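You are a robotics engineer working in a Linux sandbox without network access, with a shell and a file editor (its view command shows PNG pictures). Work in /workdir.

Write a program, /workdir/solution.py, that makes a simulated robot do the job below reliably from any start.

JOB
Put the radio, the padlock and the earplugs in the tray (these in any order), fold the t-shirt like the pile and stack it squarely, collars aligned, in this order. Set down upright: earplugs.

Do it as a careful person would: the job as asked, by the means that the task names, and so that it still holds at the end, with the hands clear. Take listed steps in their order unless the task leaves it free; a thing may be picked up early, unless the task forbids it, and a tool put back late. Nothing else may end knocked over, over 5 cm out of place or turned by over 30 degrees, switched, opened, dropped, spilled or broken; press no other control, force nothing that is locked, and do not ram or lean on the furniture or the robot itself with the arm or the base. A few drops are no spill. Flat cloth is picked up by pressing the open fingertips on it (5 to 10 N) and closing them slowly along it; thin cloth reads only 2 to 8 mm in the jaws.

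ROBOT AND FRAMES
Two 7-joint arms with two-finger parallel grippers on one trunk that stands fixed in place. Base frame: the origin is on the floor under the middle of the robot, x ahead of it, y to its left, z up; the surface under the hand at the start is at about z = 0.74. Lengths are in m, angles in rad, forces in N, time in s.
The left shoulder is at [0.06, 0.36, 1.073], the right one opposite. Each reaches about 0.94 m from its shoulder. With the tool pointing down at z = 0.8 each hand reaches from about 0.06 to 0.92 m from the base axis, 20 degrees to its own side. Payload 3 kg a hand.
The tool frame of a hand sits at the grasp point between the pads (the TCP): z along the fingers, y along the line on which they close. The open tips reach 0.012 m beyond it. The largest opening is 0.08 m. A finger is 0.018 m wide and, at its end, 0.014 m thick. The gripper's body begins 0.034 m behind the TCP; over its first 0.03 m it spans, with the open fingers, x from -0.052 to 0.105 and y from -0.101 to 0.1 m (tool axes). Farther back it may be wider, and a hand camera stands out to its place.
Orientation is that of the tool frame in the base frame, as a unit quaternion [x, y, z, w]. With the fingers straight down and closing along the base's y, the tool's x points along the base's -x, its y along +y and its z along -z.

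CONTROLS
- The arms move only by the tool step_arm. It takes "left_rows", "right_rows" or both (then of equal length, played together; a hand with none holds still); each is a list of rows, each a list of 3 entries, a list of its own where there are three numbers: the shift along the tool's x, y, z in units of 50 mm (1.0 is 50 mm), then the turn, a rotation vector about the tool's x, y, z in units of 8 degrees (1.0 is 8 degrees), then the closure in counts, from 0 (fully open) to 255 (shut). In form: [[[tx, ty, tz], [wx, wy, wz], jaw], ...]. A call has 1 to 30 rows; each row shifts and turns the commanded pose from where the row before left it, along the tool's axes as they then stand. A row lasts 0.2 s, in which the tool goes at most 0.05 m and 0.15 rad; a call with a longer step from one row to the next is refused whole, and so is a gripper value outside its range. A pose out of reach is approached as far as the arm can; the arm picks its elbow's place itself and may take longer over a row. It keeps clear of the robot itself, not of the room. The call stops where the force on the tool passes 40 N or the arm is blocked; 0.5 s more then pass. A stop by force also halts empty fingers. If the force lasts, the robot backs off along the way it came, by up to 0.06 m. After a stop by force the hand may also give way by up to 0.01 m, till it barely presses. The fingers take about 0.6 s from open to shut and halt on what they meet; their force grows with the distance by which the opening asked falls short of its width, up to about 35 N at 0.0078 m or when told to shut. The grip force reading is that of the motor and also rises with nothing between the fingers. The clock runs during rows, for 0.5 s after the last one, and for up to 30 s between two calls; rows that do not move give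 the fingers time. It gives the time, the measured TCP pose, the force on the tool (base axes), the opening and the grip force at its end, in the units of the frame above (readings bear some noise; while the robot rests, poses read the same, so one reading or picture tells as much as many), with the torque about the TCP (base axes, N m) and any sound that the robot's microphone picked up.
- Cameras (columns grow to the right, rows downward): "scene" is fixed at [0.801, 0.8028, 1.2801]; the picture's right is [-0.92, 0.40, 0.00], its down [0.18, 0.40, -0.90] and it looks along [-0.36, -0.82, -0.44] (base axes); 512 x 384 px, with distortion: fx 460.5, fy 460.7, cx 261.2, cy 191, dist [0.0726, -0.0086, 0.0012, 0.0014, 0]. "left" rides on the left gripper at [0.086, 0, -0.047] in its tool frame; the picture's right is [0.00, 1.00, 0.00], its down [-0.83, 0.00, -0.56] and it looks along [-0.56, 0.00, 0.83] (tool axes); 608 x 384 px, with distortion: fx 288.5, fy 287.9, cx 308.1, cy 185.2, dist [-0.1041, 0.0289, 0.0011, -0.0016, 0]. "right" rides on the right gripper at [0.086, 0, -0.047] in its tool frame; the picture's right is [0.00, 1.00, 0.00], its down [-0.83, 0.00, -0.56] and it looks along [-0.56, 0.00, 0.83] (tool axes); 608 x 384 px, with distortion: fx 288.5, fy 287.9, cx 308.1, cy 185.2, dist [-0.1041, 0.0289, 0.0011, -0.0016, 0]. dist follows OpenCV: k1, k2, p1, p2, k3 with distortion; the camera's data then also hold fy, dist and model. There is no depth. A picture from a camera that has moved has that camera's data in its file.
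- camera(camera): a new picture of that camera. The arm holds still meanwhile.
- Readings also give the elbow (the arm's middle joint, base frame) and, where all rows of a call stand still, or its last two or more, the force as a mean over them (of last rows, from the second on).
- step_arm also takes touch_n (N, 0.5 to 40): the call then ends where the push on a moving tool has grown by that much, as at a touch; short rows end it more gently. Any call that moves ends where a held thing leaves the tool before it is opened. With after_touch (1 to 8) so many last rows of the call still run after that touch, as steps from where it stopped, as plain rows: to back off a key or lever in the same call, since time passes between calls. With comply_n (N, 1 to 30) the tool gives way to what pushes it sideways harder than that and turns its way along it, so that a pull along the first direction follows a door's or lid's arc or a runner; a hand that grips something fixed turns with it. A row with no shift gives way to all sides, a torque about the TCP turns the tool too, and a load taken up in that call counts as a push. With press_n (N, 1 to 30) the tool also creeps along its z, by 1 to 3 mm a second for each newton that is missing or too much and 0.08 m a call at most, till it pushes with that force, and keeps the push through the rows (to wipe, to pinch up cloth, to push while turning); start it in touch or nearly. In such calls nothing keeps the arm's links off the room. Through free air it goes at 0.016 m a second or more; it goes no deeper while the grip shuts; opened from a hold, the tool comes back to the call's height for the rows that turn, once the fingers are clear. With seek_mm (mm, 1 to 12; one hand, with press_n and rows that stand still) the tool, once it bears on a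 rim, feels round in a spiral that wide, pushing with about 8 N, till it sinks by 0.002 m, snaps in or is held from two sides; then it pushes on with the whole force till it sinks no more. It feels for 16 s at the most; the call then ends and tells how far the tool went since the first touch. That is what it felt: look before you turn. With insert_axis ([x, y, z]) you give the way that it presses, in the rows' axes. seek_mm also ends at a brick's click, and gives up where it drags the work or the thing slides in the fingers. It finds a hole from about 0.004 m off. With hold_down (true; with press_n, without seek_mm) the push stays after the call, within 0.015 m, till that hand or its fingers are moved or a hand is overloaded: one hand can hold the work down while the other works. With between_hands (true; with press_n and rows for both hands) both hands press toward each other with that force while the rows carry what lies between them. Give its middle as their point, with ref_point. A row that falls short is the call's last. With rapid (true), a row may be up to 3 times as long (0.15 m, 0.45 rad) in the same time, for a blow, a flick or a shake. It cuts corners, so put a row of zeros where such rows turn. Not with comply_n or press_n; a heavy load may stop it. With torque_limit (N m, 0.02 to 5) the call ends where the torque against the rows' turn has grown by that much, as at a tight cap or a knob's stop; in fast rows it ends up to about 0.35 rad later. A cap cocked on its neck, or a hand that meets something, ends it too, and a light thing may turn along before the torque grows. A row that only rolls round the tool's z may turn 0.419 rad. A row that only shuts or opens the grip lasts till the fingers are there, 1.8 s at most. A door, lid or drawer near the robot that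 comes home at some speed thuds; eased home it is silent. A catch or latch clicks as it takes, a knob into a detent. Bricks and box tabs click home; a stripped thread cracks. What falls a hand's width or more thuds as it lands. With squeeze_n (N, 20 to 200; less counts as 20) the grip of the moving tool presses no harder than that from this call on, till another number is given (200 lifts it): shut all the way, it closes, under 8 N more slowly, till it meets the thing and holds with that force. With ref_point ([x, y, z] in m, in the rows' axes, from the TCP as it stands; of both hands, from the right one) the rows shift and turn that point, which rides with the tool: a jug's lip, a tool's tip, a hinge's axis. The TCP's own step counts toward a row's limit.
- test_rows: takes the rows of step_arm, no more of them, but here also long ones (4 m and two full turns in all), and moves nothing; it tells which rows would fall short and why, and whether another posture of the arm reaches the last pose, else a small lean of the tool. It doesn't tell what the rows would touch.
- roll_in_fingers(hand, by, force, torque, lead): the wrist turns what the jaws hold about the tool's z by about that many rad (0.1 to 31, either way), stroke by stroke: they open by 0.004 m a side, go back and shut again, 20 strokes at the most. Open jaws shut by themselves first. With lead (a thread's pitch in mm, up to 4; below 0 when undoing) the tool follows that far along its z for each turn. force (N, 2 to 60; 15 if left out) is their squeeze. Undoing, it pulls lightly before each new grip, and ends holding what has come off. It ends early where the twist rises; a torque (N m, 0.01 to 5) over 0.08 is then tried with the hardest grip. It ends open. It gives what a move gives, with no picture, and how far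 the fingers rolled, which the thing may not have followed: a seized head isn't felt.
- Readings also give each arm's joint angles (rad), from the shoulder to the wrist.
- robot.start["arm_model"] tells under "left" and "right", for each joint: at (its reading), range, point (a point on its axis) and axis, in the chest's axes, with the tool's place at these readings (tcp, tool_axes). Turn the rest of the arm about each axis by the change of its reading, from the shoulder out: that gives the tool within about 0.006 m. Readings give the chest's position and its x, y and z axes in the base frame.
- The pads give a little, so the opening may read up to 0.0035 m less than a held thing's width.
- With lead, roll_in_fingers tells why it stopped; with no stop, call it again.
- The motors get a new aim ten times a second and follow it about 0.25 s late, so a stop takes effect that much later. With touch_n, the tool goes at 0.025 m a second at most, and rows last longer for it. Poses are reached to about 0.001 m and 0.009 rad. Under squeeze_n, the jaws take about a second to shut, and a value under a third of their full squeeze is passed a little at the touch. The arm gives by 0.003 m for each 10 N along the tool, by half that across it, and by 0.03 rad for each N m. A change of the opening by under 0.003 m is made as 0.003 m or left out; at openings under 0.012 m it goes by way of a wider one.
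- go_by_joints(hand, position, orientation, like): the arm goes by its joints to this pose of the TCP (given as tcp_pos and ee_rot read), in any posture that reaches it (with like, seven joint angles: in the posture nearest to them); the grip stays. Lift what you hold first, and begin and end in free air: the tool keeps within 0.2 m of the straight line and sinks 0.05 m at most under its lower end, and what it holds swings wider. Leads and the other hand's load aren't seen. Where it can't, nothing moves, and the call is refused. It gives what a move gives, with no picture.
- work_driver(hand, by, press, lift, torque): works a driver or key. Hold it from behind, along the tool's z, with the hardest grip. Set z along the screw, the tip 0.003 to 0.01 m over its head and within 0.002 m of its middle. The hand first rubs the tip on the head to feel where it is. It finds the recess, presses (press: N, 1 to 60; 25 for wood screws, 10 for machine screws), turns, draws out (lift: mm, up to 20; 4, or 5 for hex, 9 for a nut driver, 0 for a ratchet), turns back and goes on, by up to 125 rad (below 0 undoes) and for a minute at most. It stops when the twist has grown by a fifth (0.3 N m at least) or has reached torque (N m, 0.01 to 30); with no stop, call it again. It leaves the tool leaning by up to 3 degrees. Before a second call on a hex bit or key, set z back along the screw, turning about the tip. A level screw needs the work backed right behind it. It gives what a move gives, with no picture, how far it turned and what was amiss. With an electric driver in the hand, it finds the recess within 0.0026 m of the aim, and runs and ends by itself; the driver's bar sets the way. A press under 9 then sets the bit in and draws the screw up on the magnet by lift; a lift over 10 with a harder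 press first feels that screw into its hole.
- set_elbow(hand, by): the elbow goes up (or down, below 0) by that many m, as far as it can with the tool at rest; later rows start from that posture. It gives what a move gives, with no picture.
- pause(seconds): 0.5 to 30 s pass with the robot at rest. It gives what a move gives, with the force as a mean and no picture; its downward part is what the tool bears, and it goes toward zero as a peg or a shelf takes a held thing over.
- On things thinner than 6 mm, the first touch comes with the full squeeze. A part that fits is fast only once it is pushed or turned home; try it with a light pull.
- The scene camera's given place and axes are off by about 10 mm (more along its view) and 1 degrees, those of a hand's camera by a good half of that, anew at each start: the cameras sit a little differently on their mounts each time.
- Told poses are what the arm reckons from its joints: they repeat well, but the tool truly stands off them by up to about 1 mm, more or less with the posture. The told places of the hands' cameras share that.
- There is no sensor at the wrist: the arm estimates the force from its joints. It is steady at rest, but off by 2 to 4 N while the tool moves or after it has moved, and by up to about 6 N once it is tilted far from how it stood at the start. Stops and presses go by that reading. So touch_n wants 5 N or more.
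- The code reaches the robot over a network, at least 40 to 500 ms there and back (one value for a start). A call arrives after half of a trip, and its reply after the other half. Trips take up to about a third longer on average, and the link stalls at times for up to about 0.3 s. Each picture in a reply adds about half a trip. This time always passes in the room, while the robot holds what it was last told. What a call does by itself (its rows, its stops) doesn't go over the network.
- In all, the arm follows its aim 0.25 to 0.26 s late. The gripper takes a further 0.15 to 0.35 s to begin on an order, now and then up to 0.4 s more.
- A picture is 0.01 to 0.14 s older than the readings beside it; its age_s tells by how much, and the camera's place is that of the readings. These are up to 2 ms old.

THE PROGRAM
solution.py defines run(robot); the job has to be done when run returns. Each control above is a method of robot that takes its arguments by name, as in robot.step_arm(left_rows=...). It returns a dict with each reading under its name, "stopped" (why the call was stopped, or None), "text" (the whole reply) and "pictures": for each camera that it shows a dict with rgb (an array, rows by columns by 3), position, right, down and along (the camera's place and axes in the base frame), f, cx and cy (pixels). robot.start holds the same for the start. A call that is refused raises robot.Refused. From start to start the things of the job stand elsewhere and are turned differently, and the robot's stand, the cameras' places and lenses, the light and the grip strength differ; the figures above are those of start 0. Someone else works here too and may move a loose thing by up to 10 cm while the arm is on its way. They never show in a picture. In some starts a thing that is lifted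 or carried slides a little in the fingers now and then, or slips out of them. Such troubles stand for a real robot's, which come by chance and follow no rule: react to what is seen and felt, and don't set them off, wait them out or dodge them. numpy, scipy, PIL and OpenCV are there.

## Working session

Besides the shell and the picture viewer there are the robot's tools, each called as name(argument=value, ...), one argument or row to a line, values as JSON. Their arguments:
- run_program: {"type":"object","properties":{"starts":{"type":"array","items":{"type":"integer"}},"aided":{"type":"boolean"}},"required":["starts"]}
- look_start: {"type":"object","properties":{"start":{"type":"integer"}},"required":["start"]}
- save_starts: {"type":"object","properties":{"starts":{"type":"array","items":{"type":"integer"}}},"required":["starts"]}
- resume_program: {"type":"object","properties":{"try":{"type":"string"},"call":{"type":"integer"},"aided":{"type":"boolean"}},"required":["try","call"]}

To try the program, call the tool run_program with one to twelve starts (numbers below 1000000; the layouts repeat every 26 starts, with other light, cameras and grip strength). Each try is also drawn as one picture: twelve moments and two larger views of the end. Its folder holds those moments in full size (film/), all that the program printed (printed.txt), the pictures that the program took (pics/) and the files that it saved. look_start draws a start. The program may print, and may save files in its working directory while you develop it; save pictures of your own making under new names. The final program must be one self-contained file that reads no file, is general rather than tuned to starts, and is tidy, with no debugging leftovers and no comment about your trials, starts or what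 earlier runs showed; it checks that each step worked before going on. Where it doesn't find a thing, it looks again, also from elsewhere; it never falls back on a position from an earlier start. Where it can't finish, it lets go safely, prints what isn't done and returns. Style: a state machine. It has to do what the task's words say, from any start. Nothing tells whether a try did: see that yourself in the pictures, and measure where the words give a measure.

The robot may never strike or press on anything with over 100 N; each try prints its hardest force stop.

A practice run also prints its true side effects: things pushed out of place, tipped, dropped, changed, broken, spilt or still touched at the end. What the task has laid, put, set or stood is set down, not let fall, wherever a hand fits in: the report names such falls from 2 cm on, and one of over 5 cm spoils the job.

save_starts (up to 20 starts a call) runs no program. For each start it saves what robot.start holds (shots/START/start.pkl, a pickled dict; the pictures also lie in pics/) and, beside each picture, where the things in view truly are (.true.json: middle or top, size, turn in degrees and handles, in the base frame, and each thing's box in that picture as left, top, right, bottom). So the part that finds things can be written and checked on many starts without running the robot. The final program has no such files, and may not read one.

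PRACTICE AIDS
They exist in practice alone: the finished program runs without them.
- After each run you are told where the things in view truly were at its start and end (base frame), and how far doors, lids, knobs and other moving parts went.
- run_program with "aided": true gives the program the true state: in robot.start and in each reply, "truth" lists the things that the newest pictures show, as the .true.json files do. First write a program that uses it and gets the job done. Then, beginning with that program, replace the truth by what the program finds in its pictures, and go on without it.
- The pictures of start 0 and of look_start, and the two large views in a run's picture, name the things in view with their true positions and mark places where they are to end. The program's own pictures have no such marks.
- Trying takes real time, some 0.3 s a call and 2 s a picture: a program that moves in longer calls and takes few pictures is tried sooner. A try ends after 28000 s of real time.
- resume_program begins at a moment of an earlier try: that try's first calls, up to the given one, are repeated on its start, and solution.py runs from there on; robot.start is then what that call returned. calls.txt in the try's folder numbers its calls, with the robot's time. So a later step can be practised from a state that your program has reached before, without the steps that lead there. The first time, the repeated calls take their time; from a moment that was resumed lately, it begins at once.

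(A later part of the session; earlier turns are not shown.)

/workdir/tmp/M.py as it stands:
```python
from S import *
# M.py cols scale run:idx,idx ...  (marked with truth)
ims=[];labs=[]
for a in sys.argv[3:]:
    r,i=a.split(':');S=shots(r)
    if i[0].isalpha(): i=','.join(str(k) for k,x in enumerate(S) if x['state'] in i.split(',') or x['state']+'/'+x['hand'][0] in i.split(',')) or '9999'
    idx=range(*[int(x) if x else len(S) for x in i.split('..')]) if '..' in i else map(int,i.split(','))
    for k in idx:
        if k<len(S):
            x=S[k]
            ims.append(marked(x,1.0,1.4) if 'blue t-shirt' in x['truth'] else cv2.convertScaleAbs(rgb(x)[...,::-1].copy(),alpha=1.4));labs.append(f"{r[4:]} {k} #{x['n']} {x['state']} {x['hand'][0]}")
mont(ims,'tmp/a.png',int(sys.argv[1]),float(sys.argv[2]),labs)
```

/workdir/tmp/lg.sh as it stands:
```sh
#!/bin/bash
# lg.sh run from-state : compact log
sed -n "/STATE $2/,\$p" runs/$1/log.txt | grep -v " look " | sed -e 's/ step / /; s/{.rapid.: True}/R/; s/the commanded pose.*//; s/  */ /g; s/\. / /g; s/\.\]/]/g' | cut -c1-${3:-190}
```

```bash
cd /workdir && cat src/d_scene.py
```

```text
# ---------------------------------------------------------------- the table and the solid things on it

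class Table:
    """The table's near edge, its bare top and the walls that bound it."""

    def __init__(self, views, shoulders):
        self.grid = grid = Grid((-0.1, -1.1), (1.5, 1.3), 0.005)
        green, seen = np.zeros((2,) + grid.shape, bool)
        for view in views:
            top = view.top(grid)
            steep = np.linalg.norm(grid.xy - view.position[:2], axis=-1) < 2.6 * (view.position[2] - TABLE_Z)
            green |= opened(top.table, 2) & steep
            seen |= top.seen & steep
        parts = blobs(closed(green, 3), 4000)
        if not parts:
            raise Trouble("no table in view")
        outline = grid.outline(parts[0])
        border = outline[grid.read(shrunk(seen, 4), outline) > 0.5]
        angle = max(np.radians(np.arange(0, 90, 0.25)),
                    key=lambda a: sum(self.side(outline, border, a + k * QUARTER)[2] for k in range(4)))
        sides = [self.side(outline, border, angle + k * QUARTER) for k in range(4)]
        self.inward, self.edge, _ = max(sides, key=lambda s: s[1])
        self.left = left_of(self.inward)
        self.walls = [(normal, offset) for normal, offset, length in sides
                      if length * grid.step > 0.1 and min(s[:2] @ normal for s in shoulders) > offset + 0.1]
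        self.top = grid.fill(cv2.convexHull(outline.astype(np.float32))[:, 0])

    @staticmethod
    def side(outline, border, angle):
        """The inward normal of the table's side at an angle, its offset, and on how many points it rests."""
        normal = heading(angle)
        depths = border @ normal
        depths = depths[depths < (outline @ normal).min() + 0.03]
        if len(depths) == 0:
            return normal, (outline @ normal).min(), 0
        middle = np.median(depths)
        return normal, middle - 0.002, np.exp(-0.5 * ((depths - middle) / 0.004) ** 2).sum()

    @property
    def yaw(self):
        return angle_of(self.inward)

    def place(self, deep, across):
        """The point so deep in from the near edge and so far to the left."""
        return (self.edge + deep) * self.inward + across * self.left

    def deep(self, xy):
        return np.asarray(xy)[..., :2] @ self.inward - self.edge

    def across(self, xy):
        return np.asarray(xy)[..., :2] @ self.left

    def covers(self, grid):
        return self.grid.read(shrunk(self.top, 1), grid.xy) > 0.5


class Solid:
    """A box on the table: its middle, the angle of its long axis, its half sizes and its height."""

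    def __init__(self, centre, angle, half, height):
        self.centre, self.angle, self.half, self.height = np.array(centre, float), angle, np.array(half), height

    @property
    def along(self):
        return heading(self.angle)

    @property
    def corners(self):
        return rectangle(self.centre, self.angle, self.half)

    def local(self, xy):
        return (np.asarray(xy) - self.centre) @ np.array([self.along, left_of(self.along)]).T

    def point(self, ahead, left):
        return self.centre + ahead * self.along + left * left_of(self.along)

    def distance(self, xy):
        """Signed distance from the outline, positive outside."""
        beyond = np.abs(self.local(xy)) - self.half
        return np.linalg.norm(np.maximum(beyond, 0), axis=-1) + np.minimum(beyond.max(-1), 0)

    def fitted(self, grid, evidence, free=False):
        """This box shifted and turned, and resized if free, to cover the most positive evidence."""
        near = (np.abs(self.distance(grid.xy)) < 0.025) & (evidence != 0)
        points, weights = grid.xy[near], evidence[near]

        def box(x):
            grow = 0.01 * x[3:] if free else 0
            return Solid(self.centre + 0.01 * x[:2], self.angle + 0.01 * x[2] / self.half.max(),
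                         self.half + grow, self.height)

        def loss(x):
            trial = box(x)
            return -weights @ np.prod(1 + np.tanh((trial.half - np.abs(trial.local(points))) / 0.003), -1)

        size = 5 if free else 3
        simplex = np.r_[np.zeros((1, size)), 0.4 * np.eye(size)]
        return box(minimize(loss, simplex[0], method="Nelder-Mead",
                            options={"initial_simplex": simplex, "xatol": 0.02, "fatol": 1e9}).x)


def footprint(views, grid, heights, colour, background=None, within=True):
    """Evidence for where a thing of one colour stands: 1 inside, -1 outside, 0 where nothing shows."""
    inside, outside = np.zeros((2,) + grid.shape)
    for view in views:
        tops = [view.top(grid, h, within) for h in heights]
        masks = [colour(t) for t in tops]
        inside += np.all(masks, 0)
        outside += np.any([(t.seen if background is None else background(t)) & ~m for t, m in zip(tops, masks)], 0)
    return np.sign(inside - 1.5 * outside)


def box_around(grid, mask, height):
    centre, sides, degrees = cv2.minAreaRect(grid.xy[mask].astype(np.float32))
    angle = math.radians(degrees) + (QUARTER if sides[1] > sides[0] else 0)
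    return Solid(centre, angle, np.sort(sides)[::-1] / 2, height)


class Kind:
    """What is known of a thing beforehand: its body's half sizes, its height, its colour and what juts from it."""

    def __init__(self, name, half, height, colour, tail=0.0, grasp=0.016):
        self.name, self.half, self.height, self.colour = name, np.array(half), height, colour
        self.tail, self.grasp = tail, grasp

    def find(self, views, table, near=None, radius=0.16, floor=0.0):
        """The thing's body as a box that points toward its tail, or None."""
        grid = (Grid((0.1, -1.0), (1.25, 1.1), 0.003) if near is None else Grid.around(near, radius, 0.0015))
        heights = (floor + 0.2 * self.height, floor + 0.85 * self.height)
        evidence = footprint(views, grid, heights, self.colour, within=table.covers(grid))
        area = 4 * self.half.prod()
        boxes = []
        for part in blobs(opened(evidence > 0, 0.008 / grid.step), 0.4 * area / grid.step ** 2):
            box = box_around(grid, part, self.height)
            boxes.append((np.abs(np.log(box.half / self.half)).sum() + 1 - grid.area(part) / (4 * box.half.prod()), box))
        if not boxes or min(b[0] for b in boxes) > 0.8:
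            return None
        box = min(boxes, key=lambda b: b[0])[1]
        if not self.tail:
            return Solid(box.centre, 0.0, self.half, self.height)
        tops = [v.top(grid, floor + 0.5 * self.height, table.covers(grid)) for v in views]
        metal = sum(t.grey & ~grown(self.colour(t), 0.004 / grid.step) for t in tops)
        options = []
        for quarter in range(0, 4, 1 if self.half[0] < 1.5 * self.half[1] else 2):
            body = Solid(box.centre, box.angle + quarter * QUARTER, self.half, self.height)
            zone = Solid(body.point(self.half[0] + 0.021, 0), body.angle, (0.013, self.half[1]), 0)
            options.append((metal[grid.fill(zone.corners)].sum(), body))
        return max(options, key=lambda o: o[0])[1].fitted(grid, evidence)

    def whole(self, body):
        """The box round the body and its tail."""
        return Solid(body.point(self.tail / 2, 0), body.angle, self.half + (self.tail / 2, 0), self.height)


ITEMS = (Kind("radio", (0.049, 0.025), 0.03, radio_mask, tail=0.04),
         Kind("padlock", (0.024, 0.019), 0.02, padlock_mask, tail=0.033),
         Kind("earplugs", (0.022, 0.022), 0.045, earplugs_mask, grasp=0.028))
TRAY_HEIGHT, TRAY_FLOOR, TRAY_WALL = 0.04, 0.004, 0.004


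def tray_footprint(views, grid):
    return footprint(views, grid, (0.01, TRAY_HEIGHT - 0.002), tray_mask,
                     lambda t: opened(closed(t.table, 1), 0.02 / grid.step))


def tray_stands(view, tray):
    """Whether a picture agrees with where the tray is thought to be."""
    grid = Grid.around(tray.centre, 0.26, 0.002)
    evidence, distance = tray_footprint([view], grid), tray.distance(grid.xy)
    return grid.area(opened((evidence * np.sign(distance) > 0) & (np.abs(distance) > 0.008), 1)) < 2e-4


def find_tray(views, known=None):
    """The tray's outer box; where it is known already, its size is kept."""
    grid = Grid((0.1, -1.0), (1.25, 1.1), 0.003) if known is None else Grid.around(known.centre, 0.26, 0.002)
    evidence = tray_footprint(views, grid)
    parts = blobs(opened(evidence > 0, 0.004 / grid.step), 0.008 / grid.step ** 2)
    if not parts:
        return None
    box = box_around(grid, parts[0], TRAY_HEIGHT)
    if known is None:
        return box.fitted(grid, evidence, free=True)
    turned = known.angle + wrap(box.angle - known.angle, QUARTER)
    trials = [guess.fitted(grid, evidence) for guess in (known, Solid(box.centre, turned, known.half, TRAY_HEIGHT))]
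    return max(trials, key=lambda t: evidence[t.distance(grid.xy) < 0].sum())


def box_gap(first, second):
    """How far apart two boxes are; below zero where they overlap."""
    return min(a.distance(np.linspace(b.corners, np.roll(b.corners, 1, 0), 9)).min()
               for a, b in ((first, second), (second, first)))


def lettering(top, cloth):
    """The middles of the yellow emblem and of the white words on a piece of cloth, each None where absent."""
    inner = shrunk(cloth, 0.005 / top.grid.step)
    if not (inner & top.blue).any():
        return None, None
    emblem = inner & top.seen & (top.blueness < -0.1) & (top.redness > 0.2)
    words = inner & top.seen & (top.light > np.median(top.light[inner & top.blue]) + 0.45) & (top.blueness > 0.12)
    words &= ~grown(emblem, 0.006 / top.grid.step)
    return tuple(top.grid.xy[m].mean(0) if top.grid.area(m) > 1.5e-4 else None for m in (emblem, words))


def cloth_mask(top):
    return filled(closed(top.blue, 0.003 / top.grid.step))


PILE_HEIGHT = 0.042


def find_pile(views, known=None):
    """The pile of folded shirts as a box that points toward their collars."""
    grid = Grid((0.1, -1.0), (1.25, 1.1), 0.003) if known is None else Grid.around(known.centre, 0.28, 0.002)
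    evidence = footprint(views, grid, (0.7 * PILE_HEIGHT, PILE_HEIGHT), cloth_mask, lambda t: t.table)
    parts = blobs(opened(evidence > 0, 0.03 / grid.step), 0.03 / grid.step ** 2)
    boxes = [box_around(grid, part, PILE_HEIGHT) for part in parts]
    squareness = [grid.area(part) / (4 * box.half.prod()) for part, box in zip(parts, boxes)]
    if not parts or max(squareness) < 0.88:
        return None
    box = boxes[int(np.argmax(squareness))].fitted(grid, evidence, free=True)
    close = Grid.around(box.centre, 0.2, 0.002)
    face = close.fill(box.corners)
    marks = [lettering(top, face) for top in (v.top(close, PILE_HEIGHT) for v in views) if top.seen[face].mean() > 0.8]
    ways = [emblem - words for emblem, words in marks if emblem is not None and words is not None]
    if not ways:
        return None
    quarters = round(wrap(angle_of(np.mean(ways, 0)) - box.angle) / QUARTER)
    return Solid(box.centre, wrap(box.angle + quarters * QUARTER), np.roll(box.half, quarters), PILE_HEIGHT)


def find_heap(views, table, pile):
    """A box round the crumpled shirt."""
    grid = Grid((0.1, -1.0), (1.25, 1.1), 0.004)
    evidence = footprint(views, grid, (0.015,), cloth_mask, lambda t: t.table, table.covers(grid))
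    parts = blobs(opened((evidence > 0) & (pile.distance(grid.xy) > 0.02), 2), 0.012 / grid.step ** 2)
    return box_around(grid, parts[0], 0.09) if parts else None
```

```bash
cd /workdir && for s in 2 22 9 18; do echo "=== $s"; tmp/lg.sh 010_start$s read_shirt 210; done
```

```text
=== 2
STATE read_shirt after #56 cpu 12.4
edge 0.388 middle (0.010489012957540733, np.float64(0.3054693260808633))
 #57 [101.9|165] go_b n= {'hand': 'left'} l:[0.42 0.4 1.08] g80.1 F[-1 0 1] r:[ 0.654 -0.342 0.86 ] g56.3 F[ 0 -3 -2] 
 #58 [103.0|166] n=2 r:[ 0.654 -0.342 0.91 ] g56.3 F[-0 -3 -3] 
 #59 [105.7|169] go_b n= {'hand': 'right'} l:[0.42 0.4 1.08] g80.1 F[-1 -1 0] r:[0.622 0.034 1.039] g56.3 F[-1 -2 -2] 
 SHIRT heap [[0.165, 0.058, 0.002], [0.232, 0.01, 0.004], [0.232, -0.047, 0.001], [0.187, 0.127, 0.001], [0.343, 0.015, 0.009]] open 0.18 top 0.828 None
tip [0.553 0.131] [ 0.956 -0.295] centre [0.628 0.036] [0.628 0.036]
 #61 [108.0|173] n=6 R r:[0.552 0.13 0.801] g30.3 F[-0 -3 0] 
 #62 [109.1|176] n=2 r:[0.554 0.131 0.76 ] g30.3 F[ 0 -2 -2] 
 #63 [117.0|257] n=11 {'press_n': 7} r:[0.554 0.131 0.755] g6.8 F[ 0 -2 7] 
 #64 [120.8|291] n=15 R r:[ 0.528 -0.235 0.815] g6.3 F[-1 -1 -3] 
STATE second after #64 cpu 12.7
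 #65 [122.7|306] n=6 R l:[0.646 0.034 0.961] g80.1 F[-1 2 1] 
 SHIRT towed [[0.177, -0.18, 0.002], [0.171, -0.09, 0.004], [0.207, -0.041, 0.001], [0.139, -0.213, 0.062], [0.077, -0.018, 0.008]] open 0.18 top 0.834 None
tip [ 0.614 -0.042] [-0.996 0.089]
 #67 [125.1|328] n=6 R l:[ 0.605 -0.04 0.8 ] g27.4 F[-0 -0 2] 
 #68 [126.3|340] n=2 l:[ 0.603 -0.041 0.76 ] g27.4 F[-1 -1 2] 
 #69 [130.6|377] n=11 {'press_n': 7} l:[ 0.604 -0.043 0.755] g2.4 F[-3 2 8] 
 #70 [133.7|407] n=12 R l:[0.437 0.225 1.166] g2.4 F[ 0 -3 0] r:[ 0.439 -0.226 1.17 ] g6.3 F[ 2 -1 -2] 
 #71 [135.5|425] n=4 {'touch_n': 5} l:[0.437 0.257 1.168] g2.4 F[-2 -0 2] r:[ 0.439 -0.257 1.171] g0.0 F[-1 -1 0] stopped in row 2 (right hand): the held thing left the tool; the comma
span 0.5146999999999999
 #72 [139.3|459] n=12 R l:[0.738 0.249 0.79 ] g2.4 F[-1 -0 1] r:[ 0.738 -0.25 0.79 ] g0.0 F[ 0 -2 -2] 
 #73 [141.3|473] n=3 l:[0.738 0.249 0.794] g30.4 F[-1 -1 1] r:[ 0.737 -0.25 0.794] g29.9 F[ 0 -2 -3] 
STATE hem after #73 cpu 13.0
 #74 [142.4|479] n=2 l:[0.736 0.249 0.869] g30.4 F[0 0 0] r:[ 0.737 -0.25 0.869] g29.9 F[-0 -3 -4] 
 #75 [145.1|482] n=6 R l:[0.588 0.174 1.16 ] g80.1 F[-1 1 0] r:[ 0.588 -0.165 1.159] g79.9 F[-1 -3 0] 
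 SHIRT laid [[0.035, 0.137, 0.006], [0.145, 0.264, 0.002], [0.333, 0.249, 0.013], [-0.019, 0.325, -0.123], [0.117, 0.268, 0.036]] open 0.28 top 0.804 None
=== 22
STATE read_shirt after #56 cpu 12.1
edge 0.33799999999999997 middle (0.07305039744438896, np.float64(0.3237283410332135))
 #57 [100.0|158] go_b n= {'hand': 'left'} l:[0.42 0.4 1.08] g80.1 F[-0 2 -1] r:[ 0.604 -0.295 0.86 ] g56.2 F[-0 2 1] 
 #58 [101.0|159] n=2 r:[ 0.604 -0.295 0.909] g56.2 F[1 0 1] 
 #59 [103.9|161] go_b n= {'hand': 'right'} l:[0.42 0.4 1.08] g80.1 F[-0 1 -1] r:[0.68 0.032 1.04 ] g56.2 F[-1 -0 -2] 
 SHIRT heap [[0.269, 0.046, 0.002], [0.344, 0.011, 0.004], [0.354, -0.045, 0.001], [0.278, 0.118, 0.001], [0.452, 0.036, 0.009]] open 0.18 top 0.828 None
tip [0.594 0.118] [ 0.999 -0.034] centre [0.684 0.039] [0.62 0.039]
 #61 [106.2|164] n=6 R r:[0.593 0.119 0.799] g30.2 F[-1 1 1] 
 #62 [107.3|168] n=2 r:[0.594 0.118 0.762] g30.4 F[ 2 -0 -0] 
 #63 [115.7|255] n=11 {'press_n': 7} r:[0.594 0.119 0.756] g6.8 F[ 1 -1 7] 
 #64 [119.4|287] n=15 R r:[ 0.521 -0.232 0.816] g6.2 F[0 1 0] 
STATE second after #64 cpu 12.4
 #65 [121.4|302] n=6 R l:[0.64 0.036 0.958] g80.1 F[-0 2 -0] 
 SHIRT towed [[0.223, -0.176, 0.002], [0.211, -0.084, 0.004], [0.244, -0.032, 0.001], [0.181, -0.209, 0.061], [0.11, -0.021, 0.008]] open 0.18 top 0.831 None
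tip [ 0.602 -0.033] [-0.996 0.089]
 #67 [123.7|324] n=6 R l:[ 0.592 -0.032 0.801] g28.3 F[-1 1 -1] 
 #68 [124.8|334] n=2 l:[ 0.591 -0.032 0.761] g28.3 F[-1 2 1] 
 #69 [133.0|397] n=11 {'press_n': 7} l:[ 0.591 -0.032 0.754] g4.7 F[-2 1 8] 
 #70 [136.0|427] n=12 R l:[0.409 0.263 1.167] g3.1 F[ 1 -0 -2] r:[ 0.409 -0.185 1.169] g6.2 F[ 0 2 -0] 
 #71 [138.0|451] n=4 {'touch_n': 5} l:[0.41 0.298 1.169] g3.1 F[-1 -1 -2] r:[ 0.409 -0.221 1.17 ] g0.0 F[-0 1 -1] stopped in row 2 (right hand): the held thing left the tool; the comma
span 0.5186
 #72 [141.8|487] n=12 R l:[0.708 0.29 0.789] g3.1 F[ 0 1 -0] r:[ 0.71 -0.212 0.791] g0.0 F[0 2 0] 
 #73 [143.8|501] n=3 l:[0.709 0.29 0.794] g30.2 F[ 1 0 -2] r:[ 0.71 -0.212 0.793] g29.9 F[ 0 2 -0] 
STATE hem after #73 cpu 12.8
 #74 [144.8|502] n=2 l:[0.708 0.29 0.87 ] g30.2 F[-0 1 0] r:[ 0.709 -0.212 0.87 ] g29.9 F[-0 0 -1] 
 #75 [146.7|504] n=6 R l:[0.56 0.22 1.16] g80.1 F[ 0 0 -2] r:[ 0.561 -0.119 1.16 ] g80.1 F[ 0 1 -3] 
 SHIRT laid [[0.084, 0.143, 0.002], [0.182, 0.285, 0.005], [0.368, 0.301, 0.01], [0.016, 0.193, 0.003], [0.127, 0.33, 0.02]] open 0.27 top 0.821 None
=== 9
STATE read_shirt after #55 cpu 12.3
edge 0.388 middle (-0.2153009091359842, np.float64(0.3307642309342513))
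 #56 [100.3|156] n=2 r:[ 0.643 -0.626 0.91 ] g56.1 F[ 0 -1 -1] 
 #57 [102.8|159] go_b n= {'hand': 'right'} l:[0.42 0.44 1.16] g80.0 F[-1 0 1] r:[ 0.664 -0.172 1.04 ] g56.1 F[-0 0 -1] 
 SHIRT heap [[0.213, -0.119, 0.002], [0.258, -0.188, 0.004], [0.237, -0.241, 0.001], [0.259, -0.063, 0.001], [0.362, -0.224, 0.009]] open 0.18 top 0.828 None
tip [ 0.631 -0.052] [ 0.858 -0.514] centre [ 0.664 -0.167] [ 0.628 -0.03 ]
 #59 [104.9|162] n=5 R r:[ 0.631 -0.052 0.799] g30.0 F[0 0 0] 
 #60 [106.6|171] n=2 r:[ 0.631 -0.05 0.761] g30.0 F[ 0 -1 0] 
 #61 [111.4|224] n=11 {'press_n': 7} r:[ 0.631 -0.049 0.756] g3.6 F[ 0 -1 8] 
 #62 [116.1|271] n=19 R r:[ 0.528 -0.302 0.817] g3.6 F[0 1 2] 
STATE second after #62 cpu 12.6
 #63 [118.6|290] n=8 R l:[ 0.647 -0.032 0.96 ] g80.0 F[ 0 -0 0] 
 SHIRT towed [[0.183, -0.249, 0.002], [0.175, -0.159, 0.003], [0.21, -0.105, 0.001], [0.136, -0.305, 0.002], [0.078, -0.09, 0.011]] open 0.18 top 0.831 None
tip [ 0.618 -0.105] [-0.99 0.14]
 #65 [120.8|307] n=6 R l:[ 0.609 -0.105 0.803] g27.5 F[-1 -0 0] 
 #66 [121.8|316] n=2 l:[ 0.607 -0.103 0.758] g27.5 F[ 0 -0 1] 
 #67 [125.6|347] n=11 {'press_n': 7} l:[ 0.607 -0.103 0.755] g2.7 F[0 0 7] 
 #68 [128.6|380] n=12 R l:[0.438 0.049 1.167] g2.9 F[ 1 -2 -0] r:[ 0.438 -0.4 1.169] g3.6 F[ 1 2 -2] 
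 #69 [130.1|390] n=4 {'touch_n': 5} l:[0.438 0.059 1.168] g2.9 F[-2 -2 1] r:[ 0.439 -0.41 1.169] g3.6 F[-1 3 -1] stopped in row 1 (right hand): the force on the tool changed by as muc
span 0.46830000000000005
 #70 [133.1|416] n=12 R l:[0.737 0.052 0.792] g2.9 F[-1 -1 2] r:[ 0.738 -0.401 0.792] g3.6 F[-1 2 1] 
 #71 [134.8|431] n=3 l:[0.738 0.052 0.794] g29.8 F[-2 0 2] r:[ 0.738 -0.402 0.795] g30.4 F[ 1 -0 -0] 
STATE hem after #71 cpu 13.0
 #72 [135.9|435] n=2 l:[0.738 0.053 0.87 ] g29.8 F[ 1 0 -0] r:[ 0.738 -0.402 0.869] g30.4 F[-0 0 -1] 
 #73 [137.7|436] n=6 R l:[ 0.586 -0.015 1.159] g79.8 F[ 1 -1 1] r:[ 0.586 -0.354 1.16 ] g80.0 F[-0 0 -1] 
 SHIRT laid [[0.08, -0.38, 0.003], [0.076, -0.045, 0.005], [0.371, 0.038, 0.007], [0.311, -0.437, 0.001], [0.222, -0.174, 0.006]] open 0.64 top 0.775 None
box [ 0.613 -0.207] [0.312 0.347] -0.02618623051541568
 #76 [140.4|442] n=7 R l:[ 0.482 -0.056 0.801] g27.5 F[-1 -1 2] r:[ 0.471 -0.353 0.801] g28.3 F[ 0 -1 1] 
 #77 [141.6|448] n=2 l:[ 0.483 -0.054 0.76 ] g27.5 F[-0 -1 2] r:[ 0.476 -0.353 0.76 ] g28.3 F[0 1 0] 
 #78 [144.9|473] n=11 {'press_n': 7} l:[ 0.497 -0.055 0.755] g2.1 F[-3 -1 7] r:[ 0.49 -0.354 0.755] g2.5 F[-2 1 7] 
 #79 [147.5|498] n=9 R l:[0.59 0.003 1.236] g2.1 F[-0 -1 -1] r:[ 0.589 -0.274 1.236] g2.3 F[ 0 0 -1] 
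 #80 [149.9|512] n=3 {'touch_n': 5} l:[0.589 0.036 1.24 ] g2.1 F[ 1 -3 0] r:[ 0.589 -0.306 1.239] g2.3 F[ 0 5 -1] stopped in row 3 (right hand): the force on the tool changed by as muc
span 0.34259999999999996
 #81 [153.1|534] n=15 R l:[0.891 0.033 1.23 ] g2.1 F[ 1 0 -2] r:[ 0.893 -0.301 1.231] g2.3 F[-1 3 1] 
CARRY FELL SHORT
 #82 [154.2|540] n=12 R l:[0.891 0.032 1.227] g2.1 F[ 0 1 -3] r:[ 0.896 -0.302 1.218] g2.3 F[-1 3 2] 
CARRY FELL SHORT
 #83 [155.6|550] n=16 R l:[0.881 0.032 1.217] g2.1 F[ 2 -2 -4] r:[ 0.868 -0.302 1.188] g2.3 F[1 4 1] 
CARRY FELL SHORT
 #84 [156.9|562] n=3 l:[0.881 0.033 1.221] g30.0 F[ 1 2 -3] r:[ 0.868 -0.302 1.192] g30.2 F[ 0 2 -0] 
STATE sides after #84 cpu 13.5
 #85 [157.7|566] n=1 l:[0.881 0.033 1.221] g30.0 F[ 1 2 -3] r:[ 0.868 -0.302 1.192] g30.2 F[ 0 2 -0] 
 #86 [160.9|572] n=10 R l:[ 0.588 -0.014 1.159] g80.0 F[-1 -1 1] r:[ 0.588 -0.353 1.159] g80.0 F[1 1 0] 
 SHIRT flat [[0.475, -0.241, 0.07], [0.559, 0.036, 0.057], [0.519, 0.075, 0.001], [0.496, -0.295, 0.001], [0.502, -0.074, 0.001]] open 0.21 top 0.824 None
=== 18
STATE read_shirt after #55 cpu 12.2
edge 0.488 middle (-0.1058312018271102, np.float64(0.29000797096485553))
 #56 [98.8|157] n=2 r:[ 0.718 -0.457 0.91 ] g55.6 F[-1 -0 -2] 
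 #57 [100.8|159] go_b n= {'hand': 'right'} l:[0.42 0.44 1.16] g80.1 F[-1 -0 -1] r:[ 0.705 -0.055 1.04 ] g55.6 F[-0 -0 -2] 
 SHIRT heap [[0.14, -0.06, 0.002], [0.21, -0.105, 0.004], [0.213, -0.162, 0.001], [0.159, 0.01, 0.001], [0.32, -0.094, 0.009]] open 0.18 top 0.828 None
tip [0.625 0.016] [ 0.946 -0.324] centre [ 0.706 -0.072] [0.706 0.01 ]
 #59 [103.2|162] n=6 R r:[0.624 0.015 0.8 ] g29.6 F[-1 -1 -1] 
 #60 [104.2|165] n=2 r:[0.625 0.015 0.761] g29.6 F[ 1 0 -1] 
 #61 [113.5|252] n=11 {'press_n': 7} r:[0.626 0.016 0.754] g7.0 F[-0 -2 7] 
 #62 [117.8|291] n=16 R r:[ 0.604 -0.261 0.815] g4.2 F[-0 -0 -2] 
STATE second after #62 cpu 12.5
 #63 [120.1|313] n=8 R l:[0.724 0.01 0.961] g80.1 F[-0 2 -1] 
 SHIRT towed [[0.17, -0.208, 0.002], [0.169, -0.12, 0.003], [0.208, -0.068, 0.001], [0.118, -0.238, 0.062], [0.079, -0.038, 0.007]] open 0.18 top 0.83 None
tip [ 0.714 -0.072] [-0.978 0.209]
 #65 [122.3|335] n=6 R l:[ 0.705 -0.071 0.801] g28.1 F[-1 2 -0] 
 #66 [123.3|344] n=2 l:[ 0.703 -0.067 0.758] g28.1 F[ 0 -1 -1] 
 #67 [127.6|384] n=11 {'press_n': 7} l:[ 0.704 -0.069 0.755] g2.3 F[-1 0 7] 
 #68 [130.4|415] n=11 R l:[0.538 0.119 1.164] g2.1 F[ 0 0 -1] r:[ 0.537 -0.329 1.17 ] g4.2 F[ 0 -0 -2] 
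 #69 [132.1|428] n=4 {'touch_n': 5} l:[0.538 0.134 1.167] g2.1 F[ 0 -2 -1] r:[ 0.537 -0.346 1.17 ] g4.2 F[ 0 2 -1] stopped in row 2 (left hand): the force on the tool changed by as much
span 0.4793
 #70 [135.2|462] n=12 R l:[0.838 0.125 0.792] g2.1 F[-0 -2 -1] r:[ 0.839 -0.338 0.793] g4.2 F[ 0 0 -0] 
 #71 [136.4|475] n=3 l:[0.838 0.125 0.794] g30.2 F[ 1 0 -2] r:[ 0.839 -0.338 0.795] g30.2 F[-1 -0 -1] 
STATE hem after #71 cpu 12.9
 #72 [137.5|484] n=2 l:[0.839 0.126 0.87 ] g30.2 F[ 1 -1 -1] r:[ 0.838 -0.338 0.87 ] g30.2 F[-0 -0 -2] 
 #73 [140.1|490] n=6 R l:[0.687 0.064 1.16 ] g80.1 F[ 0 1 -1] r:[ 0.688 -0.276 1.159] g79.6 F[ 1 -0 -1] 
 SHIRT laid [[0.104, -0.295, 0.002], [0.08, 0.037, 0.002], [0.346, 0.161, 0.007], [0.373, -0.283, 0.011], [0.227, -0.071, 0.006]] open 0.63 top 0.773 None
box [ 0.72 -0.103] [0.314 0.351] 0.1072249403559454
 #76 [143.1|495] n=7 R l:[0.57 0.032 0.802] g28.1 F[ 0 0 -1] r:[ 0.602 -0.268 0.802] g28.1 F[ 0 -0 0] 
 #77 [145.0|504] n=2 l:[0.57 0.034 0.758] g28.1 F[ 0 0 -0] r:[ 0.601 -0.269 0.758] g28.1 F[-0 0 -2] 
 #78 [147.8|523] n=11 {'press_n': 7} l:[0.583 0.035 0.755] g2.9 F[-3 2 7] r:[ 0.616 -0.268 0.754] g2.9 F[-2 -0 6] 
 #79 [150.4|544] n=9 R l:[0.691 0.074 1.235] g2.9 F[-0 2 -2] r:[ 0.688 -0.204 1.236] g2.9 F[-1 -0 -2] 
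 #80 [152.7|557] n=3 {'touch_n': 5} l:[0.69 0.104 1.238] g2.9 F[ 0 -1 -3] r:[ 0.688 -0.234 1.238] g2.9 F[-1 1 -2] stopped in row 3 (left hand): the force on the tool changed by as much
span 0.3386
 #81 [155.2|573] n=8 R l:[0.793 0.099 1.029] g2.6 F[ 0 -0 -0] r:[ 0.795 -0.23 1.03 ] g2.6 F[-0 1 -2] 
 #82 [157.9|588] n=10 R l:[0.539 0.098 0.761] g2.6 F[ 1 -0 -0] r:[ 0.538 -0.229 0.762] g2.6 F[ 0 0 -1] 
 #83 [159.1|594] n=3 l:[0.539 0.098 0.765] g30.7 F[ 1 1 -1] r:[ 0.538 -0.23 0.766] g30.7 F[-0 0 -2] 
STATE sides after #83 cpu 13.3
 #84 [160.4|599] n=3 l:[0.539 0.098 0.87 ] g30.7 F[ 1 1 -2] r:[ 0.539 -0.229 0.87 ] g30.7 F[ 0 -0 -1] 
 #85 [162.3|601] n=6 R l:[0.687 0.062 1.162] g80.1 F[ 1 2 -2] r:[ 0.688 -0.275 1.159] g79.6 F[ 0 0 -2] 
 SHIRT flat [[0.045, -0.251, 0.004], [0.039, 0.091, 0.002], [0.391, 0.168, 0.007], [0.404, -0.296, 0.011], [0.459, -0.045, 0.002]] open 0.91 top 0.773 None
box [ 0.75 -0.068] [0.462 0.353] 0.02660896190470362 area 0.17026
STATE fold_sides after #87 cpu 13.7
 #88 [163.9|604] n=1 l:[0.688 0.062 1.16 ] g80.1 F[ 1 0 -0] r:[ 0.689 -0.276 1.159] g79.6 F[-0 0 -2] 
 #89 [164.7|605] n=1 R l:[0.688 0.064 1.16 ] g80.1 F[ 0 0 -1] r:[ 0.689 -0.276 1.16 ] g79.6 F[-0 0 -1] 
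 SHIRT before left [[0.045, -0.251, 0.004], [0.039, 0.091, 0.002], [0.391, 0.168, 0.007], [0.404, -0.296, 0.011], [0.459, -0.045, 0.002]] open 0.91 top 0.773 None
fold left 0.3608426486539616 0.220642508270106
fold right 0.026471416700699146 0.1499989503827426
 #92 [168.6|610] n=12 R l:[0.873 0.171 0.798] g25.7 F[ 0 -0 -2] r:[ 0.55 -0.238 0.799] g26.5 F[ 0 -0 -3] 
 #93 [169.7|613] n=2 l:[0.875 0.168 0.764] g25.7 F[ 0 0 -1] r:[ 0.549 -0.237 0.761] g26.5 F[ 1 -1 -1] 
 #94 [172.5|629] n=11 {'press_n': 7} l:[0.881 0.154 0.757] g3.1 F[-1 2 7] r:[ 0.55 -0.224 0.754] g4.9 F[-0 -2 6] 
 #95 [176.6|655] n=30 l:[0.878 0.008 0.848] g2.9 F[ 0 -3 -4] r:[ 0.546 -0.15 0.802] g4.9 F[ 0 -0 -1] stopped in row 16 (left hand): the force on the tool passed its limit 
CARRY FELL SHORT
 #97 [178.6|666] n=3 l:[0.878 0.01 0.849] g29.9 F[ 2 -3 -3] r:[ 0.547 -0.15 0.806] g29.9 F[-0 -1 0] 
STATE fold_sides after #97 cpu 14.2
 #98 [180.4|671] n=20 l:[0.878 0.006 0.863] g29.9 F[ 1 -3 -2] r:[ 0.547 -0.15 0.806] g29.9 F[ 0 -1 0] stopped in row 1 (left hand): the arm was blocked; 
TROUBLE fold_sides the arm did not get there (stopped in row 1 (left hand): the arm was blocked; 
 #99 [181.5|673] n=20 l:[0.878 0.006 0.866] g29.9 F[ 1 -2 -1] stopped in row 2 (left hand): the arm was blocked; 
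 #100 [182.9|677] n=4 r:[ 0.547 -0.15 0.89 ] g29.9 F[ 0 -1 -1] 
 #101 [183.8|680] n=30 l:[0.879 0.007 0.868] g29.9 F[ 0 -1 -3] stopped in row 2 (left hand): the arm was blocked; 
```

View /workdir/start0/pics/000_scene.png

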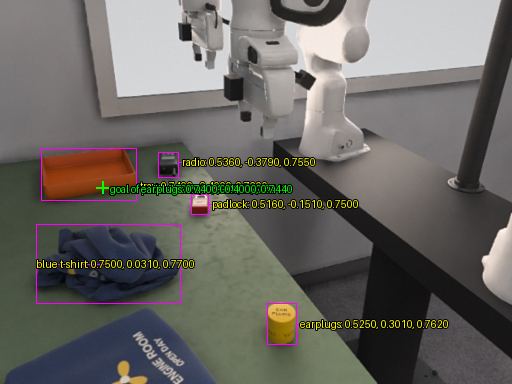

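```bash
cd /workdir && export PYTHONPATH=$PYTHONPATH:tmp && which gcc cc g++ clang; python3 -c "import numba" ; tmp/lg.sh 010_start12 sides 250; ls runs/010_start12 runs/010_start12/film; python3 tmp/M.py 3 0.9 010_start12:half,stack
```

```text
STATE sides after #86 cpu 12.3
 #87 [188.2|635] n=3 l:[0.409 0.165 0.869] g29.9 F[ 1 1 -2] r:[ 0.41 -0.161 0.869] g30.1 F[ 1 0 -1] 
 #88 [190.4|638] n=6 R l:[0.559 0.171 1.16 ] g79.7 F[ 1 3 -1] r:[ 0.561 -0.168 1.16 ] g79.9 F[ 0 1 -1] 
 SHIRT flat [[0.172, -0.171, 0.002], [0.152, 0.168, 0.004], [0.493, 0.169, 0.001], [0.503, -0.164, 0.009], [0.61, 0.029, 0.005]] open 0.9 top 0.771 None
box [0.63 0.012] [0.472 0.35 ] 0.039481045141784916 area 0.165764
STATE fold_sides after #90 cpu 12.7
 #91 [192.7|642] n=1 l:[0.559 0.171 1.161] g79.7 F[ 1 2 -3] r:[ 0.561 -0.168 1.16 ] g79.9 F[-0 2 0] 
 #92 [193.7|642] n=1 R l:[0.56 0.172 1.161] g79.7 F[-0 0 -2] r:[ 0.561 -0.168 1.16 ] g79.9 F[ 0 1 -1] 
 SHIRT before left [[0.172, -0.171, 0.002], [0.152, 0.168, 0.004], [0.493, 0.169, 0.001], [0.503, -0.164, 0.009], [0.61, 0.029, 0.005]] open 0.9 top 0.771 None
fold left 0.39644688048556154 0.17377648458930747
fold right 0.02035251443450518 0.14876281506602307
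 #95 [198.1|649] n=12 R l:[0.783 0.204 0.802] g26.3 F[0 1 0] r:[ 0.421 -0.159 0.8 ] g25.9 F[-0 -0 0] 
 #96 [199.3|651] n=2 l:[0.783 0.206 0.758] g26.3 F[-1 2 -1] r:[ 0.422 -0.158 0.76 ] g25.9 F[-1 0 1] 
 #97 [202.4|670] n=11 {'press_n': 7} l:[0.784 0.193 0.754] g4.9 F[2 2 7] r:[ 0.422 -0.146 0.755] g3.4 F[ 0 -3 7] 
 #98 [205.8|692] n=12 l:[0.789 0.05 0.759] g4.9 F[ 1 0 -0] r:[ 0.415 -0.028 0.762] g3.2 F[-0 -0 1] 
 #100 [207.7|706] n=3 l:[0.789 0.05 0.763] g29.9 F[ 2 1 -1] r:[ 0.415 -0.027 0.765] g30.2 F[-1 0 -2] 
STATE fold_sides after #100 cpu 13.1
 #101 [209.3|713] n=3 l:[0.789 0.05 0.87 ] g29.9 F[-0 0 -2] r:[ 0.415 -0.027 0.87 ] g30.2 F[ 0 0 -1] 
 #102 [212.6|715] n=11 R l:[0.56 0.172 1.161] g79.9 F[-1 2 -1] r:[ 0.56 -0.169 1.161] g79.9 F[-0 1 -0] 
 SHIRT before right [[0.149, -0.04, 0.024], [0.17, 0.18, 0.008], [0.543, 0.112, 0.016], [0.465, -0.164, 0.009], [0.612, 0.007, 0.003]] open 0.69 top 0.774 None
fold left 0.03608679048227796 0.1508870555757658
fold right 0.3645131501027882 0.17327715559254273
 #105 [217.0|721] n=12 R l:[0.422 0.168 0.801] g25.6 F[1 2 0] r:[ 0.767 -0.168 0.803] g25.9 F[-1 0 0] 
 #106 [219.0|727] n=2 l:[0.425 0.168 0.759] g25.6 F[-0 0 -1] r:[ 0.765 -0.169 0.758] g25.9 F[ 0 0 -1] 
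 #107 [222.0|743] n=11 {'press_n': 7} l:[0.426 0.156 0.754] g2.9 F[1 2 5] r:[ 0.767 -0.156 0.755] g2.5 F[ 1 -2 6] 
 #108 [225.3|764] n=12 l:[0.429 0.033 0.761] g2.9 F[ 0 0 -1] r:[ 0.759 -0.015 0.76 ] g2.5 F[-0 -0 3] 
 #110 [227.2|776] n=3 l:[0.428 0.033 0.765] g29.9 F[-0 2 -1] r:[ 0.759 -0.016 0.762] g30.4 F[-0 0 -0] 
STATE half after #110 cpu 13.5
 #111 [229.4|784] n=3 l:[0.429 0.033 0.87 ] g29.9 F[ 0 1 -1] r:[ 0.759 -0.016 0.869] g30.4 F[ 0 -0 -1] 
 #112 [232.6|786] n=11 R l:[0.561 0.172 1.16 ] g79.9 F[ 1 2 -1] r:[ 0.562 -0.168 1.161] g79.9 F[1 1 0] 
 SHIRT strip [[0.15, -0.05, 0.024], [0.177, 0.04, 0.025], [0.541, 0.105, 0.022], [0.488, -0.08, 0.022], [0.614, 0.003, 0.003]] open 0.53 top 0.778 None
box [0.631 0.006] [0.476 0.211] -0.022397431968407138 area 0.09701599999999999
 #115 [236.8|791] n=7 R l:[0.413 0.072 0.801] g30.6 F[-2 -1 -1] r:[ 0.411 -0.052 0.801] g29.9 F[-0 1 1] 
 #116 [238.0|795] n=2 l:[0.416 0.075 0.758] g30.6 F[-1 1 1] r:[ 0.413 -0.051 0.76 ] g29.7 F[-0 -0 5] 
 #117 [241.1|816] n=11 {'press_n': 7} l:[0.431 0.074 0.757] g4.1 F[-2 2 8] r:[ 0.428 -0.052 0.759] g3.4 F[-2 -0 8] 
 #118 [246.4|850] n=24 l:[0.7 0.068 0.839] g2.9 F[ 0 0 -5] r:[ 0.696 -0.059 0.84 ] g2.9 F[ 0 -1 -2] stopped in row 23 (left hand): the arm was blocked (arm near the other
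CARRY FELL SHORT
 #120 [248.3|862] n=3 l:[0.698 0.066 0.846] g29.9 F[-1 0 0] r:[ 0.695 -0.057 0.847] g29.9 F[ 1 -0 -1] 
STATE stack after #120 cpu 13.9
 #121 [249.5|867] n=1 l:[0.698 0.066 0.87 ] g29.9 F[-1 2 -1] r:[ 0.694 -0.057 0.87 ] g29.9 F[0 1 0] 
 #122 [251.7|869] n=6 R l:[0.559 0.173 1.161] g79.9 F[-1 -0 -2] r:[ 0.561 -0.167 1.16 ] g79.6 F[0 1 0] 
 SHIRT half [[0.512, -0.052, 0.03], [0.48, 0.03, 0.023], [0.463, 0.097, 0.02], [0.405, -0.085, 0.02], [0.53, -0.009, 0.004]] open 0.29 top 0.798 None
box [0.658 0.004] [0.258 0.222] -0.022638398443618972 area 0.052724
 #125 [255.5|874] go_b n= {'hand': 'right'} l:[0.559 0.172 1.16 ] g79.9 F[-0 2 -4] r:[ 0.421 -0.4 1.08 ] g79.6 F[1 1 0] 
 #126 [257.9|877] n=7 R l:[0.547 0.007 0.8 ] g47.9 F[ 1 1 -1] 
 #127 [259.1|880] n=2 l:[0.546 0.006 0.76 ] g47.9 F[ 0 0 -2] 
 #128 [262.1|901] n=11 {'press_n': 8} l:[0.57 0.005 0.756] g6.1 F[-2 2 9] 
 #129 [265.4|930] n=12 l:[0.682 0.006 1.042] g4.7 F[-0 2 -1] 
 SHIRT lifted [[0.446, -0.037, 0.076], [0.48, 0.073, 0.066], [0.393, 0.04, 0.021], [0.436, -0.067, 0.049], [0.495, -0.012, 0.072]] open 0.13 top 1.052 None
 #131 [270.4|965] n=18 R l:[0.718 0.463 1.047] g4.3 F[ 0 1 -1] 
 SHIRT over pile [[0.485, 0.49, 0.075], [0.424, 0.379, 0.071], [0.514, 0.396, 0.021], [0.468, 0.521, 0.05], [0.439, 0.48, 0.073]] open 0.13 top 1.055 None
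 #133 [275.3|1004] n=18 l:[0.495 0.459 0.808] g4.3 F[ 1 1 -1] 
 #135 [277.2|1019] n=3 l:[0.495 0.459 0.812] g44.5 F[-1 -1 -1] 
 #136 [279.6|1028] n=7 l:[0.495 0.46 0.94 ] g44.5 F[-0 -1 -2] 
 #139 [282.9|1033] go_b n= {'hand': 'left'} l:[0.595 0.472 1.07 ] g44.5 F[-1 1 -0] r:[ 0.42 -0.4 1.08] g79.6 F[ 1 0 -0] 
 SHIRT end [[0.462, 0.504, 0.056], [0.421, 0.384, 0.043], [0.506, 0.393, 0.019], [0.455, 0.528, 0.049], [0.438, 0.463, 0.043]] open 0.25 top 0.856 None
{'name': 'blue t-shirt', 'centre': [0.627, 0.455, 0.802], 'corners': [[0.492, 0.496, 0.806], [0.604, 0.352, 0.793], [0.753, 0.399, 0.77], [0.738, 0.549, 0.795]], 'top_z': 0.856, 'own_corners': [[0.7, 0.507, 0.796], [0.659, 0.387, 0.783], [0.744, 0.39
runs/010_start12:
calls.txt
film
film.png
log.txt
pics
printed.txt
shots.pkl
solution.py
state_0.pkl
state_100.pkl
state_110.pkl
state_120.pkl
state_14.pkl
state_20.pkl
state_26.pkl
state_27.pkl
state_34.pkl
state_40.pkl
state_41.pkl
state_49.pkl
state_55.pkl
state_56.pkl
state_64.pkl
state_73.pkl
state_86.pkl
state_90.pkl

runs/010_start12/film:
00_0s.png
01_21s.png
02_54s.png
03_72s.png
04_89s.png
05_115s.png
06_141s.png
07_178s.png
08_206s.png
09_238s.png
10_271s.png
11_284s.pngwhich: no gcc in (/usr/local/sbin:/usr/local/bin:/usr/sbin:/usr/bin:/sbin:/bin)
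which: no cc in (/usr/local/sbin:/usr/local/bin:/usr/sbin:/usr/bin:/sbin:/bin)
which: no g++ in (/usr/local/sbin:/usr/local/bin:/usr/sbin:/usr/bin:/sbin:/bin)
which: no clang in (/usr/local/sbin:/usr/local/bin:/usr/sbin:/usr/bin:/sbin:/bin)
Traceback (most recent call last):
  File "<string>", line 1, in <module>
    import numba
ModuleNotFoundError: No module named 'numba'
```

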